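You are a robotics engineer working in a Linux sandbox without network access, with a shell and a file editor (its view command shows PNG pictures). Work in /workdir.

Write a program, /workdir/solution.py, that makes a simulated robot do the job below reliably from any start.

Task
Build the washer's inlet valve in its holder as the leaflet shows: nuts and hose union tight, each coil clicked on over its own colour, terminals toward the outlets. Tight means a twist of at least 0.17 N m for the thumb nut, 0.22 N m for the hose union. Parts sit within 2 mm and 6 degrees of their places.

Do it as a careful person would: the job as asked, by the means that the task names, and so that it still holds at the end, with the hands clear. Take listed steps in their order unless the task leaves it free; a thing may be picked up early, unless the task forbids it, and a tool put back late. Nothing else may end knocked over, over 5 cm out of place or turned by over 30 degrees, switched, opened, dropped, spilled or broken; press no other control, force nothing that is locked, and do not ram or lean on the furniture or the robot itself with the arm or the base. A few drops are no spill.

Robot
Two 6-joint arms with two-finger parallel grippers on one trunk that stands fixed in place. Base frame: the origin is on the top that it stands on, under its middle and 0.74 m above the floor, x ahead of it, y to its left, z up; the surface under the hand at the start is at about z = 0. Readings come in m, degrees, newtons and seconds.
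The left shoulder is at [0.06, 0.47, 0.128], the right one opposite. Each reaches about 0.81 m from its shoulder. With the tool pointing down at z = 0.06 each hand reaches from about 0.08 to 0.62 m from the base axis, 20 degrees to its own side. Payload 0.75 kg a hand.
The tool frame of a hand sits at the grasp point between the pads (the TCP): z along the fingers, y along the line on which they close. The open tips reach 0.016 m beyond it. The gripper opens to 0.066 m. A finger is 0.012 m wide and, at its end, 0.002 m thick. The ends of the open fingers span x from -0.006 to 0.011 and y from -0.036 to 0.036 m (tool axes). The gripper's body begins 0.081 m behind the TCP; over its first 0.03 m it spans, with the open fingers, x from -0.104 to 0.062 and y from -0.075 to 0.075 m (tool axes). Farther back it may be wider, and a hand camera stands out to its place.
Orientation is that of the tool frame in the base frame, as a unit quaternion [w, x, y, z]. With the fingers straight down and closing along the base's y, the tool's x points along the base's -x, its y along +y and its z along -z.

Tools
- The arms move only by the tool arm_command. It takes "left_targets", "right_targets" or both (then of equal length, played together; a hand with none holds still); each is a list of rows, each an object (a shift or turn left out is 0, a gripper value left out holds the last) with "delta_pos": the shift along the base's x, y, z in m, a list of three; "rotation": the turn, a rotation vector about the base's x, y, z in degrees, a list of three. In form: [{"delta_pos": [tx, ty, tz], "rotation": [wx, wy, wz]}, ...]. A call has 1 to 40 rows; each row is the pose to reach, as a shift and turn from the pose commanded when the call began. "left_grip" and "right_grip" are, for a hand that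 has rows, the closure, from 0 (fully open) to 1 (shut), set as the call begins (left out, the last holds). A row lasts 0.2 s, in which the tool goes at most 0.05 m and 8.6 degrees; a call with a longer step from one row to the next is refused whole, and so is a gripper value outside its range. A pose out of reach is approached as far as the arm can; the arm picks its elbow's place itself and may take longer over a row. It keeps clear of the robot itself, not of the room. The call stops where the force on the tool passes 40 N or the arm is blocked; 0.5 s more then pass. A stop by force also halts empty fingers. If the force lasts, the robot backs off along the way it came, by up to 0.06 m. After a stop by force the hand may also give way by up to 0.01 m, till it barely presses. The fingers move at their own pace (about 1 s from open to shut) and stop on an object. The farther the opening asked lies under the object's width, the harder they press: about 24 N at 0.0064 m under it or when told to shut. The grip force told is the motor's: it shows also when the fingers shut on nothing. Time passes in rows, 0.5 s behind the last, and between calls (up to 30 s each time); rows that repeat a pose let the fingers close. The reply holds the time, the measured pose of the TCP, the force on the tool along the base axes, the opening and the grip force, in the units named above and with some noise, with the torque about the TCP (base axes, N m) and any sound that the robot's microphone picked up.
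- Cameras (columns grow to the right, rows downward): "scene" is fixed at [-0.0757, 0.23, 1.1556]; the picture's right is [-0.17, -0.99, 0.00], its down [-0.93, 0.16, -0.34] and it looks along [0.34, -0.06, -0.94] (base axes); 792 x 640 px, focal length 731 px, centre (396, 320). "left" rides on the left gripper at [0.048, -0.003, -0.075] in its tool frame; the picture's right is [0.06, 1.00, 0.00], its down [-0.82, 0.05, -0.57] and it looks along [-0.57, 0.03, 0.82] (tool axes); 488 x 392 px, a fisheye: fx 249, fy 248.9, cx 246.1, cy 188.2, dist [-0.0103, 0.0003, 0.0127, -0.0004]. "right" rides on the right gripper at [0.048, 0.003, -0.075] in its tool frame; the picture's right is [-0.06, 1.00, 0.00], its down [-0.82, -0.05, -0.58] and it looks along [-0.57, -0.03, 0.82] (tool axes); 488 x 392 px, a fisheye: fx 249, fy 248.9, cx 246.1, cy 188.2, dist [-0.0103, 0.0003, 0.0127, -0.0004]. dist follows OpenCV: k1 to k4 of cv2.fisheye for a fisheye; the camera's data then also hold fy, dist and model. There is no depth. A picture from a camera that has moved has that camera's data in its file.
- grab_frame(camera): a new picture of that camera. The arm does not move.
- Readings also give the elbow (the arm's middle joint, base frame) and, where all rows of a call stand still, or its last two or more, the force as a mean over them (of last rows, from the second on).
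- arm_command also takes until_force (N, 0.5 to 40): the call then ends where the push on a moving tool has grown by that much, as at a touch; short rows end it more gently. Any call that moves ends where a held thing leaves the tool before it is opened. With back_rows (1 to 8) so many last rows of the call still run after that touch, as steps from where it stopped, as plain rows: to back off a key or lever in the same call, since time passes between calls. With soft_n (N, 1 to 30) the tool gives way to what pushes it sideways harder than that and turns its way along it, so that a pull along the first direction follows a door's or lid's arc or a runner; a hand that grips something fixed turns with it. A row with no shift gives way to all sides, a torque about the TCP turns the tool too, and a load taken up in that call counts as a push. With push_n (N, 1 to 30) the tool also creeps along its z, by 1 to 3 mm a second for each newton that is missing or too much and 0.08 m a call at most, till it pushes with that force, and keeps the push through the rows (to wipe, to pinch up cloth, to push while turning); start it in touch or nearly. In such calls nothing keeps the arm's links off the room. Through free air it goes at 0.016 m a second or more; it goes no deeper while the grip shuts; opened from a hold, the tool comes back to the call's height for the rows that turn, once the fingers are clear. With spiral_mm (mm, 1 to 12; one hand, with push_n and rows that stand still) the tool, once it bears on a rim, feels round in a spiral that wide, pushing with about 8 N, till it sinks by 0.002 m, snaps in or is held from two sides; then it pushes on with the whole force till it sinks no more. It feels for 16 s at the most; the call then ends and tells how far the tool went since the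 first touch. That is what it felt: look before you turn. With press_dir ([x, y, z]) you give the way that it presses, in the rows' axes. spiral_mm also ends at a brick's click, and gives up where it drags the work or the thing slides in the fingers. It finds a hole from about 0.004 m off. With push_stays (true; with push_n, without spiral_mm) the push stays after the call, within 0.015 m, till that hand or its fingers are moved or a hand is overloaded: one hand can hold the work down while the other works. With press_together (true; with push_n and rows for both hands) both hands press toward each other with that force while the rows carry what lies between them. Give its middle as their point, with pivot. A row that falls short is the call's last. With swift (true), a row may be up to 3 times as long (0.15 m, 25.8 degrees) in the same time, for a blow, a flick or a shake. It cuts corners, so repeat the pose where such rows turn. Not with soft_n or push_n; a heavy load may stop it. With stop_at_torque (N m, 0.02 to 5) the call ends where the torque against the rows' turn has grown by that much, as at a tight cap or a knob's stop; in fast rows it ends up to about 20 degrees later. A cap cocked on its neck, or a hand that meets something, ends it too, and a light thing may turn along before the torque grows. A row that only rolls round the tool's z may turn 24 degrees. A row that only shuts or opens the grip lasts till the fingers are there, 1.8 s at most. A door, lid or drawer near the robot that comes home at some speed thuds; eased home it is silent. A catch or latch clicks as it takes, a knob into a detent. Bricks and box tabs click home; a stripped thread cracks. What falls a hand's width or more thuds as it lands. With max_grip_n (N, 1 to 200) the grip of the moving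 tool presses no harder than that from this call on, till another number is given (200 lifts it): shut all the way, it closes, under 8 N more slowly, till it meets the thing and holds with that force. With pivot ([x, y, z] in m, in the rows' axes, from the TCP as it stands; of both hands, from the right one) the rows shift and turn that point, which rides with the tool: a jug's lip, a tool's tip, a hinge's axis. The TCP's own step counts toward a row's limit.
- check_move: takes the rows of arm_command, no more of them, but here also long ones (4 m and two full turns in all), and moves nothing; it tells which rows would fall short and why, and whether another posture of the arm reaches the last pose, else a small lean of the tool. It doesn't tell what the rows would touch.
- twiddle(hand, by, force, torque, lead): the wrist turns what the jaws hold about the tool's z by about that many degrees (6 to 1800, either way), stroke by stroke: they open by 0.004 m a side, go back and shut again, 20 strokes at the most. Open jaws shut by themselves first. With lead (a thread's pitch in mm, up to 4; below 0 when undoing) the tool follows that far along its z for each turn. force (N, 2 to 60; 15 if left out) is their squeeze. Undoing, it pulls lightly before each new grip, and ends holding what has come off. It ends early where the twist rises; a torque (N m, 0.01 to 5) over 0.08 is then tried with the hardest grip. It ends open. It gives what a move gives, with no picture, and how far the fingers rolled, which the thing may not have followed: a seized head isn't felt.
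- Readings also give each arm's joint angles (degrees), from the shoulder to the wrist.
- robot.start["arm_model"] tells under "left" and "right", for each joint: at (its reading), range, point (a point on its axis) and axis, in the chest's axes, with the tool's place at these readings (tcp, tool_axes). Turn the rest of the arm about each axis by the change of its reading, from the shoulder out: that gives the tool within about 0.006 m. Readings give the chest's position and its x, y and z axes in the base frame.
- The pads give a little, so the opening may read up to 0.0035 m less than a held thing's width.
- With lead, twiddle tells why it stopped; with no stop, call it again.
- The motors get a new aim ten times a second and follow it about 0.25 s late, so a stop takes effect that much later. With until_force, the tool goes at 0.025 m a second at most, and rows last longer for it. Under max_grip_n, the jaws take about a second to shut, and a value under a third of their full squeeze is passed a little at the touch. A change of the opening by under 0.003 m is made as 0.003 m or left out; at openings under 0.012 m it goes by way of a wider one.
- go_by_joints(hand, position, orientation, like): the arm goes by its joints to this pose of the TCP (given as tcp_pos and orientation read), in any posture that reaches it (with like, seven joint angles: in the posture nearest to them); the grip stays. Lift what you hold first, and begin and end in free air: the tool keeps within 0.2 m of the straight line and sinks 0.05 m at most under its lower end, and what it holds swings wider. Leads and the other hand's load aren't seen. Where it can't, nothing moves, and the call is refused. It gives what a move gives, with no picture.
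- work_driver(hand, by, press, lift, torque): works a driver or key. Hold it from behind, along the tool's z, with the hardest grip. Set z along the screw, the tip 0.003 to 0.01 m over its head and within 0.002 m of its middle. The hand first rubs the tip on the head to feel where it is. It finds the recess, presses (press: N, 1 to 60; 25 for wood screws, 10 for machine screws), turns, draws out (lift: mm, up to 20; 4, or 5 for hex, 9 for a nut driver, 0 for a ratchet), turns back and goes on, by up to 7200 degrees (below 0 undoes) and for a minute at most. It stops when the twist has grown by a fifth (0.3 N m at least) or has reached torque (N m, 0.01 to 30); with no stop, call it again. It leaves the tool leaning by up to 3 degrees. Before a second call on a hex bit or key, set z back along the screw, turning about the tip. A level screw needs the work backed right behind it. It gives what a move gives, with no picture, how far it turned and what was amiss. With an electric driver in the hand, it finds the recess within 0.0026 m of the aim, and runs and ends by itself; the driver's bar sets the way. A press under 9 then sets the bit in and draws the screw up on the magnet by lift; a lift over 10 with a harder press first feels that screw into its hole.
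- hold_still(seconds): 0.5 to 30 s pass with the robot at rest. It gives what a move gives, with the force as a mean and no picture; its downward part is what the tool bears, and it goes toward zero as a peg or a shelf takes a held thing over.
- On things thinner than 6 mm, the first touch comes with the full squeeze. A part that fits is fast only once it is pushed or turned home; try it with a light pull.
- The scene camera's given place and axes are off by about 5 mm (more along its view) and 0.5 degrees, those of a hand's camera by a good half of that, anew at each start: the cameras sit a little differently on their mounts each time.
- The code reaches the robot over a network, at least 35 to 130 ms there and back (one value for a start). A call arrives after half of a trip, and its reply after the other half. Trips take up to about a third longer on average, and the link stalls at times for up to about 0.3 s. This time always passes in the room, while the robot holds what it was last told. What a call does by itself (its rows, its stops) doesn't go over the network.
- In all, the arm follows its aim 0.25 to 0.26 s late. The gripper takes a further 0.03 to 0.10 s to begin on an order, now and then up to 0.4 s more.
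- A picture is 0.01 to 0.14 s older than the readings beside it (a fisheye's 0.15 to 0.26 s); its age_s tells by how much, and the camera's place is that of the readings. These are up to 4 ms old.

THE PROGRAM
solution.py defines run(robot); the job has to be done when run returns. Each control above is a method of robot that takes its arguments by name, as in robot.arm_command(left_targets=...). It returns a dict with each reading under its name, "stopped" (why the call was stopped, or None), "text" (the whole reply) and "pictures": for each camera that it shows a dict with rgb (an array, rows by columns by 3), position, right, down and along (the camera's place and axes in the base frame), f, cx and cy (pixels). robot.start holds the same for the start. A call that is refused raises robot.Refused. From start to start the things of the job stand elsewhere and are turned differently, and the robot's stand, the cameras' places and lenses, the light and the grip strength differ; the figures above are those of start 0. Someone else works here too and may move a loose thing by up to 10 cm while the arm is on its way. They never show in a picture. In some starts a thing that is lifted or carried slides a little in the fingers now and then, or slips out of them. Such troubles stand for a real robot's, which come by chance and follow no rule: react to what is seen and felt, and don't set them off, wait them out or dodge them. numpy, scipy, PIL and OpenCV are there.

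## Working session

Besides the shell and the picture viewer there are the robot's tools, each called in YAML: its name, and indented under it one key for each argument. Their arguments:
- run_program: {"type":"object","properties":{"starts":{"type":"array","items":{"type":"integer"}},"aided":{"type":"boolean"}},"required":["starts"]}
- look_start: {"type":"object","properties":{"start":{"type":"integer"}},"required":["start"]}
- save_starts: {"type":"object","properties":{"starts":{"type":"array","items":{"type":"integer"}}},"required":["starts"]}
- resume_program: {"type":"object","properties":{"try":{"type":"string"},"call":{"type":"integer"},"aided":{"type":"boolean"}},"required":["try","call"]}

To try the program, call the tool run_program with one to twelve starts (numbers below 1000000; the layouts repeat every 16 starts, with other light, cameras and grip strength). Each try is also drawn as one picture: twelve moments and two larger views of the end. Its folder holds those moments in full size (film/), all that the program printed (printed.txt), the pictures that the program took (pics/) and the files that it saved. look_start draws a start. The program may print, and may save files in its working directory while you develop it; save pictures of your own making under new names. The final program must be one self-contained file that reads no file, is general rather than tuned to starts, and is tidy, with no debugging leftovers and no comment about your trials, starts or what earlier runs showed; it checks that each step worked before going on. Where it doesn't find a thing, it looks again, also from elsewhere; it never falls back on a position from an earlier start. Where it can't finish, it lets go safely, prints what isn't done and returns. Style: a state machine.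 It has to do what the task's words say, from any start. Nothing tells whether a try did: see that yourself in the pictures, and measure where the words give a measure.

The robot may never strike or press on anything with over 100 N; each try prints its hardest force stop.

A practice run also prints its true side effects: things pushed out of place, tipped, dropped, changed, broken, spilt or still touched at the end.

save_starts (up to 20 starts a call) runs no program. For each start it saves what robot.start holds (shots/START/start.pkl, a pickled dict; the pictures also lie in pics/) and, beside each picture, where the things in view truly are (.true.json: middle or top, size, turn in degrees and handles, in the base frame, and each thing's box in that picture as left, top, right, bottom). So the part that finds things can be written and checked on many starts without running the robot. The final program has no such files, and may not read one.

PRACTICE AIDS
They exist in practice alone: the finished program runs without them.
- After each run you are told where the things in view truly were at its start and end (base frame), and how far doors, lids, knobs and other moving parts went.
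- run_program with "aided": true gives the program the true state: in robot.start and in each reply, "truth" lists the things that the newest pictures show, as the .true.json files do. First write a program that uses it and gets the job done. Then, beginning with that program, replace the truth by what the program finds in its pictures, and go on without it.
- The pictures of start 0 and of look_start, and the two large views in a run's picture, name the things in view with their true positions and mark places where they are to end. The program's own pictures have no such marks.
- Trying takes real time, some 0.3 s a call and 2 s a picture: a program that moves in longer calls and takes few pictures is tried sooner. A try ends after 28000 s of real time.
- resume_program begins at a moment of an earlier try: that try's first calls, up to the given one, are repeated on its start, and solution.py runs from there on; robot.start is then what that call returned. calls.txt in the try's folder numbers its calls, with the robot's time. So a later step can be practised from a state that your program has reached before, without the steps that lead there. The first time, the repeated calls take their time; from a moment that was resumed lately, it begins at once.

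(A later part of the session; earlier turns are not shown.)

```bash
cd /workdir && ls && wc -l src/*.py && cat mk.sh && cat exp/rec.py && cat exp/x.py
```

```text
__pycache__
an5.py
ba.py
ba10.pkl
cal0.pkl
cal10.pkl
ck.py
close.pkl
dev.py
ed.py
ef.py
ef2.py
ef3.py
ef4.py
errfit.py
exp
geo.py
gm.py
kin.py
mk.sh
mont.py
mount0.pkl
off.py
pics
plot.py
rm.py
runs
sfm.py
sfm0.pkl
sfm1.pkl
shots
show.py
solution.py
src
start0
sv.py
t.py
t2.py
t3.py
t4.py
t5.py
t6.py
t7.py
t8.py
v
   76 src/a_head.py
  110 src/b_shapes.py
   77 src/c_view.py
  328 src/d_arm.py
  142 src/e_calib.py
   97 src/f_kinds.py
  149 src/g_see.py
  133 src/h_room.py
   42 src/i_steps.py
   53 src/j_find.py
  448 src/k_job.py
    4 src/z_run.py
 1659 total
#!/bin/bash
cd /workdir
if [ "$1" = final ]; then cat src/*.py | grep -v "# DEV" > solution.py; else (cat src/*.py | sed 's/^def run(robot)/def main(robot)/'; cat exp/rec.py "$@") > solution.py; fi
python3 -m py_compile solution.py


# ---- development recorder
import pickle as _pk, traceback as _tb, time as _time, io as _io, glob as _glob, sys as _sys
RESUME = None   # (run folder, checkpoint number)
STOP = None     # stop when this many steps are built
class Rec:
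    def __init__(s, robot):
        s._r = robot; s.start = robot.start; s.Refused = robot.Refused; s.log = []; s.n = 0; s.t = 0
    def __getattr__(s, name):
        f = getattr(s._r, name)
        def g(**k):
            r = f(**k); s.n += 1; s.t = r.get('time_s', s.t)
            s.log.append({'n': s.n, 'call': name, 'args': k, 'reply': r}); return r
        return g
    def note(s, **k): s.log.append({'n': s.n, 'call': 'note', **k})
    def save(s): _pk.dump({'start': s.start, 'log': s.log}, open('log.pkl', 'wb'))
def _fmt(x):
    if isinstance(x, Thing): return '%s %s y%.1f s%.2f' % (x.kind.name, np.round(x.pose.p * 1000, 1), x.pose.yaw / DEG, x.support)
    if isinstance(x, np.ndarray) and x.shape == (6,): return '[%.1f %.1f %.1f | %.1f %.1f %.1f]' % (*(x[:3] * 1000), *np.degrees(x[3:]))
    if isinstance(x, (float, np.floating)): return '%.4g' % x if abs(x) < .1 else '%.2f' % x
    return str(x)
def say(*a): print('%d/%.0f' % (REC.n, REC.t), *map(_fmt, a), flush=True)
def extra(arm): return [line[:90] for line in arm.reply["text"].split("\n") if not line.startswith(("left", "right", "chest", "time"))]
class _P(_pk.Pickler):
    def persistent_id(s, o):
        if o is REC: return ('rec',)
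        if isinstance(o, type) and globals().get(o.__name__) is o and o.__module__ == Pose.__module__: return ('g', o.__name__)
        if isinstance(o, Kind): return ('g', next(k for k, v in globals().items() if v is o))
        if isinstance(o, Step) and o in STEPS: return ('step', STEPS.index(o))
        if isinstance(o, Grip): return ('grip', next(k for k, v in globals().items() if isinstance(v, Kind) and GRIPS.get(v) is o))
        if isinstance(o, View):
            if not hasattr(o, 'file'):
                o.file = 'view%d_%d.pkl' % (REC.n, id(o)); d = {k: v for k, v in o.__dict__.items() if k not in ('image', 'clear', 'arm')}
                _P(open(o.file, 'wb')).dump((o.arm.side, d))
            return ('view', o.file)
    def reducer_override(s, o):
        if not isinstance(o, type) and type(o).__module__ == Pose.__module__ and hasattr(o, '__dict__') and not callable(type(o).__dict__.get('__get__')) and type(o).__name__ in globals():
            return object.__new__, (type(o),), o.__dict__
        return NotImplemented
class _U(_pk.Unpickler):
    views = {}
    def persistent_load(s, p):
        if p[0] == 'rec': return REC
        if p[0] == 'g': return globals()[p[1]]
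        if p[0] == 'step': return STEPS[p[1]]
        if p[0] == 'grip': return GRIPS[globals()[p[1]]]
        if p[1] not in _U.views:
            side, d = _U(open(_glob.glob('/workdir/runs/*/' + p[1])[0], 'rb')).load(); v = object.__new__(View); v.__dict__.update(d); v.side = side; _U.views[p[1]] = v
        return _U.views[p[1]]
def restore(folder, n):
    job, name = _U(open(_glob.glob('/workdir/runs/%s*/ck%d_*.pkl' % (folder, n))[-1], 'rb')).load()
    for v in _U.views.values(): v.arm = job.arms[v.side == 'right']
    return job, name
class Stop(BaseException): pass
def checkpoint(job, state):
    if not _glob.glob('ck%d_*.pkl' % REC.n): _P(open('ck%d_%s.pkl' % (REC.n, state.__name__), 'wb')).dump((job, state.__name__))
    if STOP is not None and len(job.built) >= STOP and state.__name__ == 'choose': raise Stop
def run(robot):
    rec = Rec(robot); globals()['REC'] = rec
    np.set_printoptions(precision=2, suppress=True, linewidth=200)
    try:
        if RESUME and robot.start['time_s'] > 1:
            job, name = restore(*RESUME); rec.n = RESUME[1]; job.__dict__.pop('survey', 0); job.begin = getattr(job, name); globals().get('patch', id)(job); job.run()
        else: main(rec)
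    except Stop: pass
    except Exception: print(_tb.format_exc()[-1500:])
    rec.save()
RESUME=('023_start17',904)
def patch(job):
    for arm,q in zip(job.arms,([0.84362, 0.68714, 0.9414, 0.16183, 1.74149, 0.5197],[0.3508, -0.38342, 2.00669, 0.015, 1.59452, 0.05057])):
        arm.aim=np.array(q); arm.extra=np.zeros(6)
    job.body_views=job.built[0].views; job.troubles=0; job.surveys=1; job.calibration_views=[]; job.held=job.thing=None
    st=job.room.of_kind(STAND)[0]; st.pose=st.pose.raised(-.014); job.built[-1].pose=job.built[-1].pose.raised(-.001)
```

```bash
cd /workdir && cat src/k_job.py
```

```text
# ---------------------------------------------------------------- the job

# Poses round each shoulder: radius, azimuth, height, heading from the azimuth, pitch.
SURVEY = {
    "left": [(.45, -60, .14, 0, -20), (.5, -60, .14, -120, -20), (.4, -60, .14, -40, -20), (.4, -60, .1, 80, -20),
             (.5, -75, .14, 80, -20), (.45, -70, .08, 40, 0), (.3, -75, .14, -120, -20), (.3, -80, .09, 0, 25),
             (.25, -90, .14, 40, -20), (.2, -105, .14, 40, -20), (.25, -60, .09, -60, 0), (.35, -45, .1, 40, 25),
             (.3, -45, .14, -40, -20), (.25, -30, .14, -80, -20), (.25, -15, .14, -120, -20),
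             (.25, -15, .14, -80, -20), (.25, -15, .14, 120, -20), (.25, -30, .14, 120, -20)],
    "right": [(.45, 45, .14, 40, -20), (.5, 45, .1, 40, -20), (.5, 30, .1, 40, -20), (.4, 30, .09, 40, 25),
              (.45, 30, .1, 0, -20), (.45, 45, .1, 0, -20), (.5, 45, .1, -40, -20), (.5, 45, .14, -120, -20),
              (.55, 60, .09, 0, 25), (.5, 75, .14, -80, -20), (.45, 75, .14, -120, -20), (.3, 75, .14, -120, -20),
              (.2, 75, .14, -80, -20), (.25, 75, .14, 0, -20), (.32, 80, .14, 0, -20), (.35, 55, .09, 60, 0),
              (.3, 35, .12, -40, 0)]}
PARK = {"left": (.24, -35, .2, 0, 0), "right": (.24, 20, .2, 0, 0)}
TABLE = np.array([(-0.03, -0.45), (0.66, 0.54)])
STOCK = ((HOLDER, 1, 0), (BODY, 1, 0), (PLATE, 1, 14), (RACK, 1, 0), (SEAL, 1, 22), (COIL, 3, 0), (UNION, 1, 0),
         (NUT, 2, 0), (TUBE, 3, 0), (DIAPHRAGM, 3, 0), (STRAINER, 1, 0), (PLUNGER, 3, 5))   # count, height (mm)
RACK_HOLES = [Pose((side * x * MM, 0, 5 * MM)) for x in (-15.3, 24.7, 64.7) for side in (-1, 1)]
FINGERTIPS = Pose(16.5 * MM * EZ)               # on the wrist's axis
PADS = Pose(np.array([3.7, 0, 16.5]) * MM)      # between the middles of the tips
IN_HAND = np.array([1.5 * MM, 0.2 * MM, 2 * MM, 0.3 * DEG, 3 * DEG, 0.3 * DEG])     # along the tool's axes
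IN_POCKET = np.array([1 * MM, 1 * MM, 0.1 * MM, 0.03 * DEG, 0.03 * DEG, 0.5 * DEG])
IN_SEAT = np.array([1 * MM, 1 * MM, 3 * MM, 4 * DEG, 4 * DEG, 3 * DEG])
FEELERS = 1.2 * MM * np.array([0 * EX, 0 * EX, EX, -EX, EY, -EY, 2 * EX, -2 * EX])      # how to aim off, try by try


def round_shoulder(arm, radius, azimuth, z, heading, pitch):
    place = arm.shoulder[:2] + radius * np.array([np.cos(azimuth * DEG), np.sin(azimuth * DEG)])
    return Pose(np.r_[place, z], hand_axes((azimuth + heading) * DEG, pitch * DEG))


class Job:
    """A state machine: each state is a method that returns the next one, or raises Trouble."""

    PATIENCE = 9        # troubles that one step may meet

    def __init__(self, robot):
        self.robot = robot
        self.arms = [Arm(robot, side) for side in ("left", "right")]
        self.arm = self.arms[0]             # the one that works; the other is parked
        self.room, self.built, self.todo = Room(), [], list(STEPS)
        self.calibration_views, self.surveys = [], 0
        self.troubles = self.misses = 0     # in this step: all troubles, and the times it did not go in
        self.thing = self.held = None       # the thing being put in, and its pose in the tool's frame

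    def run(self):
        state = self.begin
        while state:
            checkpoint(self, state)  # DEV
            try:
                state = state()
            except (Trouble, self.robot.Refused) as trouble:
                print("%s: %s" % (self.todo[0].name if self.todo else "end", trouble))
                self.troubles += 1
                state = self.after_trouble(state)

    def after_trouble(self, state):
        if state == self.finish:
            return None
        if state == self.give_up:
            return self.finish
        if self.troubles > self.PATIENCE:
            return self.give_up
        return state if state in (self.screw, self.tamp, self.survey) else self.recover

    # ------------------------------------------------------------ moving about

    def use(self, arm):
        if arm is not self.arm:
            self.park()
            arm.read(self.arm.reply)
            self.arm = arm

    def nearer_arm(self, point):
        return min(self.arms, key=lambda arm: arm.radius(point))

    def park(self):
        self.travel(round_shoulder(self.arm, *PARK[self.arm.side]))

    @property
    def skyline(self):
        """The height of the tallest thing."""
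        return max([0.05] + [thing.top for thing in self.built])

    @property
    def hang(self):
        """How far the hand or its load reaches under the TCP."""
        return max(20 * MM, -(self.arm.pose.R @ self.held.p)[2]) if self.held else 20 * MM

    def travel(self, goal, opening=None):
        """Goes to a pose over the top of everything."""
        arm, height = self.arm, self.skyline + 28 * MM + self.hang
        arm.move(*arm.way_up(arm.pose, height), *arm.way_up(goal, height)[::-1], goal, opening=opening)

    def rise(self, top):
        """Draws the hand and its load slowly up till they are clear of that height."""
        self.arm.move(*self.arm.way_up(self.arm.pose, top + 6 * MM + self.hang), pace=0.008)

    def look_from(self, places):
        """Views from those of these poses round the shoulder that the arm can take."""
        arm, views = self.arm, []
        for radius, azimuth, z, heading, pitch in places:
            pose = round_shoulder(arm, radius, azimuth, max(z, self.skyline + 0.05) if self.built else z, heading, pitch)
            if arm.posture(pose) is not None:
                (arm.move if views else self.travel)(pose, opening=arm.WIDEST)
                views.append(arm.view())
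        return views

    def look_round(self, point, spread):
        """Views of a place from four sides."""
        self.use(self.nearer_arm(point))
        arm = self.arm
        radius, azimuth = np.clip(arm.radius(point), 0.2 + spread, 0.5 - spread), arm.azimuth(point)
        return self.look_from([(radius + spread * out, (azimuth + spread * side / radius) / DEG, 0.12, heading, -20)
                               for out, side, heading in ((0, 1, -100), (-1, 0, -30), (1, 0, 30), (0, -1, 100))])

    # ------------------------------------------------------------ finding the things

    def begin(self):
        self.arm = self.arms[1]
        self.use(self.arms[0])
        return self.survey

    def survey(self):
        """Looks all over the table, from other places each time; the first views also calibrate the arms."""
        change = np.array([-0.01, 4, 0, 12, 0]) * (0, 1, -1)[self.surveys % 3]
        self.surveys += 1
        views = []
        for arm in sorted(self.arms, key=lambda arm: arm is not self.arm):
            self.use(arm)
            views += self.look_from(SURVEY[arm.side] + change)
        if not self.room.things:
            self.calibration_views += views
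            if min(calibrate(self.arms, self.calibration_views)) < 150:
                raise Trouble("the hands' views of the table do not agree")
        self.calibration_views = []
        complete = self.take_stock(views, TABLE)
        self.room.map_table(views)
        return self.choose if complete or self.surveys > 1 else self.survey

    def search(self):
        """Looks for a thing round the place where it was last."""
        if self.thing:
            place, self.thing = self.thing.pose.p, None
            if self.take_stock(self.look_round(place, 0.06), place[:2] + [[-0.17], [0.17]], place):
                return self.choose
        self.troubles += 3
        return self.survey

    def take_stock(self, views, window, middle=None):
        """Forgets the loose things that the views no longer show, adds the missing ones; tells whether all are known."""
        room, maps = self.room, EdgeMaps(views, *window)
        for thing in list(room.things):
            if thing not in self.built and thing.kind not in (HOLDER, STAND) and (
                    middle is None or np.linalg.norm(thing.pose.p - middle) < 0.08):
                room.things.remove(thing)
                seen = seen_in(views, thing, room.things)
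                if seen.support > 0.38 and coloured_like(seen.kind, seen.colour):
                    room.things.append(seen)
                else: say("forgot", seen)  # DEV
        for kind, count, usual in STOCK:
            for z in (usual, 0, 12) if self.surveys > 1 or middle is not None else (usual,):
                missing = count - len(room.of_kind(kind))
                if missing and kind is PLUNGER and z == usual:
                    candidates = [(0, rack.pose @ hole) for rack in room.of_kind(RACK) for hole in RACK_HOLES]
                elif missing:
                    candidates = maps.candidates(kind, z * MM, missing + (2 if kind.period else 8))
                found = find(kind, candidates, views, missing, room.things) if missing else []
                room.things += found + [Thing(STAND, plate.pose.raised(-z * MM)) for plate in found if kind is PLATE and z == usual]
                if found: say("found", *found)  # DEV
        return all(len(room.of_kind(kind)) == count for kind, count, _ in STOCK)

    # ------------------------------------------------------------ fetching

    def choose(self):
        """Picks the thing for the next step, the arm and the way to hold it."""
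        if not self.todo:
            return self.finish
        self.step = step = self.todo[0]
        self.grip = grip = GRIPS[step.kind]
        loose = [thing for thing in self.room.of_kind(step.kind) if thing not in self.built
                 and (step.kind is not COIL or coil_colour(thing) == self.rings[BORES.index(round(step.seat.p[0] / MM))])]
        if not loose or not self.room.of_kind(HOLDER):
            raise Trouble("not found")
        goal = self.seat()
        for thing in sorted(loose, key=lambda thing: np.linalg.norm(thing.pose.p - goal.p)):
            self.thing, found = thing, [route for arm in self.arms for route in routes(arm, self.room, thing, goal, grip)]
            if not any(route.cost < grip.detour for route in found):
                found += relays(self.nearer_arm(thing.pose.p), self.nearer_arm(goal.p), self.room, thing, goal, grip)
            if found:
                break
        else:
            raise Trouble("no hand can bring it from where it is")
        self.route = min(found, key=lambda route: route.cost + route.relay)
        self.turned = goal.inverse @ self.route.goal
        say("==", step.name, self.route.arm.side, self.route.cost, "relay" * self.route.relay, "r", self.route.arm.radius(self.route.start.p), self.route.arm.radius(self.route.goal.p), "lean", heading_and_lean(self.route.hold.R)[1][:2] / DEG)  # DEV
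        return self.take

    def seat(self):
        if self.step.kind is BODY:
            return self.room.of_kind(HOLDER)[0].pose @ BODY_IN_HOLDER
        return self.built[0].pose @ self.step.seat

    def holding(self):
        grip = self.grip
        return max(grip.shut + 0.8 * MM, grip.width - 5 * MM) < self.arm.opening < grip.width + 2 * MM

    def take(self):
        route, thing, grip = self.route, self.thing, self.grip
        self.use(route.arm)
        arm, kind, blockers = self.arm, thing.kind, thing.neighbours(self.room.things)
        self.travel((route.start @ route.hold).raised(kind.height - grip.span[0] + 8 * MM), grip.width + 2 * PICK_GAP)
        seen = fit(kind, route.start, [arm.view()], blockers=blockers)
        say("look", seen, route.start.way_to(seen.pose))  # DEV
        if seen.support < 0.33:
            raise Trouble("it is no longer where it was")
        thing.pose = seen.pose
        tool = seen.pose @ route.hold
        arm.move(tool, pace=0.012)
        arm.settle(tool, side=0.6 * MM, height=0.7 * MM, tries=20)
        arm.grip(grip.shut)
        if not self.holding():
            raise Trouble("the fingers did not get it")
        view = arm.view()
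        gripped = best_fit(kind, [seen.pose.moved(x * MM * tool.R[:, 0]) for x in (0, -1.5, 1.5)], [view], blockers=blockers)
        self.held = view.tool.inverse @ (gripped if gripped.support > 0.3 else seen).pose
        self.held_look = self.load_in(view, self.held, (0,), blockers).pose
        say("gripped", arm.tries, arm.opening, arm.reply[arm.side + "_grasp_force"], gripped.support, route.hold.inverse.way_to(self.held), self.held.way_to(self.held_look))  # DEV
        arm.move(arm.pose.raised(0.02), pace=0.008)
        return self.carry

    def load_in(self, view, held, slides, blockers=()):
        """The load in the tool's frame, as this view alone shows it."""
        seen = best_fit(self.thing.kind, [(view.tool @ held).raised(-slide * MM) for slide in slides], [view], IN_HAND,
                        blockers=blockers, axes=view.tool.R)
        return Thing(seen.kind, view.tool.inverse @ seen.pose, seen.support)

    def look_at_load(self):
        """Makes sure that the load is still there, and follows it where it has slid; gives the view."""
        view = self.arm.view()
        if not self.holding():
            raise Trouble("it slipped out of the fingers")
        seen = self.load_in(view, self.held_look, (0, 3, 6))
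        slid = self.held_look.way_to(seen.pose)
        say("in hand", seen.support, self.arm.opening, slid)  # DEV
        if seen.support > 0.35 and np.abs(slid[[0, 2, 4]] / (1.5 * MM, 2.5 * MM, 3 * DEG)).max() > 1:
            self.held, self.held_look = self.held.moved(slid[:3], slid[3:]), seen.pose
            say("SLID")  # DEV
        return view

    def carry(self):
        arm, route = self.arm, self.route
        self.look_at_load()  # DEV
        if route.relay:
            self.travel(route.goal.raised(10 * MM) @ self.held.inverse)
            self.look_at_load()
            return self.set_down
        self.travel((self.seat() @ self.turned).raised(self.step.entry + 10 * MM) @ self.held.inverse)
        view = self.look_at_load()
        if self.built:
            body, load = self.built[0], Thing(self.thing.kind, view.tool @ self.held)
            seen = fit(BODY, body.pose, [view], IN_POCKET, (2, 1.5, 1.5), [load] + self.built[1:])
            say("body", seen.support, body.pose.way_to(seen.pose))  # DEV
            if seen.support > 0.25:
                body.pose = seen.pose
        return self.put_in

    # ------------------------------------------------------------ putting in

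    def lower(self, seat, most=13 * MM):
        """Lowers the load toward a seat till it is there or bears on something; tells how far above it it is."""
        arm, lead = self.arm, 7 * MM
        height = (arm.pose @ self.held).p[2] - seat.p[2]
        while lead <= most:
            before = height
            arm.move(seat.raised(max(height, 3 * MM) - lead) @ self.held.inverse, pace=0.004, free=False)
            height = (arm.pose @ self.held).p[2] - seat.p[2]
            if before - height < 1.5 * MM:
                lead += 3 * MM
                if height < 1 * MM:
                    break
        say("down", lead, seat.way_to(arm.pose @ self.held), arm.reply[arm.side + "_wrist_force"])  # DEV
        return height

    def release(self):
        arm = self.arm
        top = max(self.skyline, (arm.pose @ self.held).p[2] + self.thing.kind.height) if self.held else self.skyline
        arm.relax(max(self.grip.width + 2 * PLACE_GAP, arm.opening))
        self.held = None
        self.rise(top)

    def set_down(self):
        """Leaves the load on the table, for the other hand."""
        thing, goal = self.thing, self.route.goal
        self.lower(goal, 10 * MM)
        self.release()
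        seen = fit(thing.kind, goal, [self.arm.view()], reaches=(8, 6, 4, 3, 2, 1.5))
        say("relayed", seen, goal.way_to(seen.pose))  # DEV
        thing.pose = seen.pose
        if seen.support < 0.33:
            raise Trouble("it is not where it was set down")
        return self.choose

    def put_in(self):
        arm, step = self.arm, self.step
        seat = self.seat() @ self.turned
        aim = seat.moved(hand_axes(heading_and_lean(arm.pose.R)[0]) @ FEELERS[self.misses % len(FEELERS)])
        arm.clicked = False
        inside = arm.chain.solve(aim.raised(step.entry - 1 * MM) @ self.held.inverse, arm.joints)
        hover = arm.chain.pose(arm.dipped(inside, -3 * MM)) @ self.held
        arm.move(hover @ self.held.inverse, pace=0.005)
        arm.settle(hover, self.held, side=0.35 * MM, yaw=(0.3 if step.kind.period else 3) * DEG)
        say("hover", arm.tries, seat.way_to(arm.pose @ self.held))  # DEV
        arm.dip((arm.pose @ self.held).p[2] - seat.p[2] - step.entry + 4 * MM)
        say("dip", seat.way_to(arm.pose @ self.held), arm.reply[arm.side + "_wrist_force"])  # DEV
        if self.lower(aim.raised(step.rest), 10 * MM if step.rest else 13 * MM) > 4 * MM:
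            self.misses += 1
            raise Trouble("it does not go in")
        return self.screw if step.kind in THREADS else self.press if step.kind is COIL else self.let_go

    def regrip(self, angle, height):
        """Opens, rolls back to an angle and takes hold again, with the fingertips that far above the seat."""
        arm = self.arm
        arm.relax(self.grip.width + 2 * PLACE_GAP)
        self.held = None
        arm.send(arm.rolled(angle, 20 * DEG))
        tips = Pose(self.seat().p + height * EZ, hand_axes(heading_and_lean(arm.pose.R)[0]))
        arm.settle(tips, FINGERTIPS, side=0.7 * MM, yaw=5 * DEG, tries=20)
        arm.grip(0)
        say("regrip", arm.tries, (arm.pose @ FINGERTIPS).p * 1000 - self.seat().p * 1000, arm.opening)  # DEV
        if not self.holding():
            raise Trouble("the fingers did not get it")

    def screw(self):
        """Turns a nut or the union down stroke by stroke, till a fresh grip meets the twist that it needs."""
        arm, lowest, rise = self.arm, self.grip.span[0], self.step.rest
        pitch, tight = THREADS[self.thing.kind]
        if not self.held and arm.pose.p[2] > self.skyline:
            self.come_back()
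        first, last = arm.roll_range()
        self.regrip(first, lowest + rise)
        for _ in range(int(2 * np.pi * (rise / pitch + 5) / (last - first))):
            before = arm.joints[5]
            free = arm.send(arm.rolled(last, 12 * DEG), stop_at_torque=0.6 * tight)
            rise = max(rise - pitch * abs(arm.joints[5] - before) / (2 * np.pi), 0)
            say("stroke", free, (arm.joints[5] - before) / DEG, (arm.pose @ FINGERTIPS).p * 1000 - self.seat().p * 1000, arm.opening, arm.reply[arm.side + "_torque"], extra(arm))  # DEV
            self.regrip(first, lowest + rise)
            if not free and not arm.send(arm.rolled(first + 32 * DEG, 4 * DEG), stop_at_torque=tight + 0.03):
                say("tight", (arm.chain.screw * arm.joints[5] - first) / DEG, arm.reply[arm.side + "_torque"], extra(arm))  # DEV
                self.regrip(first, lowest + rise)
                arm.send(arm.rolled(first + 24 * DEG, 4 * DEG), stop_at_torque=1.5 * tight)
                say("tighter", (arm.chain.screw * arm.joints[5] - first) / DEG, arm.reply[arm.side + "_torque"], extra(arm))  # DEV
                return self.let_go
        raise Trouble("it does not come tight")

    def press(self):
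        """Pushes a coil till it clicks."""
        arm = self.arm
        if not arm.clicked:
            arm.push(arm.pose, 33)
        say("press", arm.clicked, self.seat().way_to(arm.pose @ self.held))  # DEV
        if arm.clicked:
            return self.let_go
        self.let_go()
        return self.tamp

    def tamp(self):
        """Presses on a thing from above with the fingertips."""
        self.use(self.route.arm)
        arm, thing = self.arm, self.thing
        opening, height = np.array(STRADDLE[thing.kind]) * MM
        tool = Pose(thing.pose.p + height * EZ, (thing.pose @ self.route.hold).R) @ PADS.inverse
        self.travel(tool.raised(self.step.entry + 4 * MM), opening)
        arm.settle(tool.raised(self.step.entry + 2 * MM), side=0.6 * MM)
        if thing.kind is COIL:
            arm.move(tool.raised(6 * MM), pace=0.005)
            arm.settle(tool.raised(6 * MM), side=0.6 * MM)
        arm.clicked = False
        arm.push(tool, 33 if thing.kind is COIL else 8)
        say("tamped", arm.clicked, tool.way_to(arm.pose))  # DEV
        self.rise(self.skyline)
        if thing.kind is COIL and not arm.clicked:
            raise Trouble("it does not click")
        return self.check

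    def let_go(self):
        self.thing.pose = self.seat() @ self.turned
        self.release()
        return self.check

    def check(self):
        """Looks whether the thing sits in its seat; from more sides where one view leaves a doubt."""
        thing, seat, kind = self.thing, self.thing.pose, self.thing.kind
        self.arm.grip(0.05)
        views, blockers = [self.arm.view()], thing.neighbours(self.room.things)
        for more in (kind is BODY, True):
            if more:
                views += self.look_round(seat.p, 0.04)
            seen = best_fit(kind, [seat.raised(z * MM) for z in (0, 4, 8, 12)], views, IN_SEAT, blockers=blockers)
            off = seat.way_to(seen.pose)
            say("placed", seen.support, off)  # DEV
            if seen.support > 0.3 and np.abs(off[:5] / np.r_[2 * MM, 2 * MM, 2.5 * MM, 6 * DEG, 6 * DEG]).max() < 1:
                break
        else:
            self.misses += 1
            if self.misses > 3 or seen.support < 0.25:
                raise Trouble("it does not sit in its seat")
            return self.screw if kind in THREADS else self.tamp
        if kind is BODY:
            thing.pose = fit(BODY, seat, views, blockers=blockers).pose
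            self.rings = ring_colours(thing, views)
            say("rings", self.rings)  # DEV
        self.built.append(thing)
        self.todo.pop(0)
        self.thing, self.troubles, self.misses = None, 0, 0
        return self.choose

    # ------------------------------------------------------------ when things go wrong, and the end

    def recover(self):
        """Comes up from where the hand is; goes on with its load, or looks for the thing again."""
        arm = self.arm
        if self.held and self.holding():
            self.rise((arm.pose @ self.held).p[2] + self.step.entry)
            return self.carry
        if self.held:
            self.thing.pose = upright(*(arm.pose @ self.held).p[:2])
        if self.thing:
            self.release()
        return self.search

    def give_up(self):
        """Takes a load back to where it came from."""
        if self.held and self.holding():
            self.rise(self.skyline)
            self.travel(self.route.start.raised(20 * MM) @ self.held.inverse)
            self.lower(self.route.start, 10 * MM)
        if self.thing:
            self.release()
        return self.finish

    def finish(self):
        print("Not done: " + ", ".join(step.name for step in self.todo) if self.todo else "The valve is built.")
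        self.park()
        return None
```

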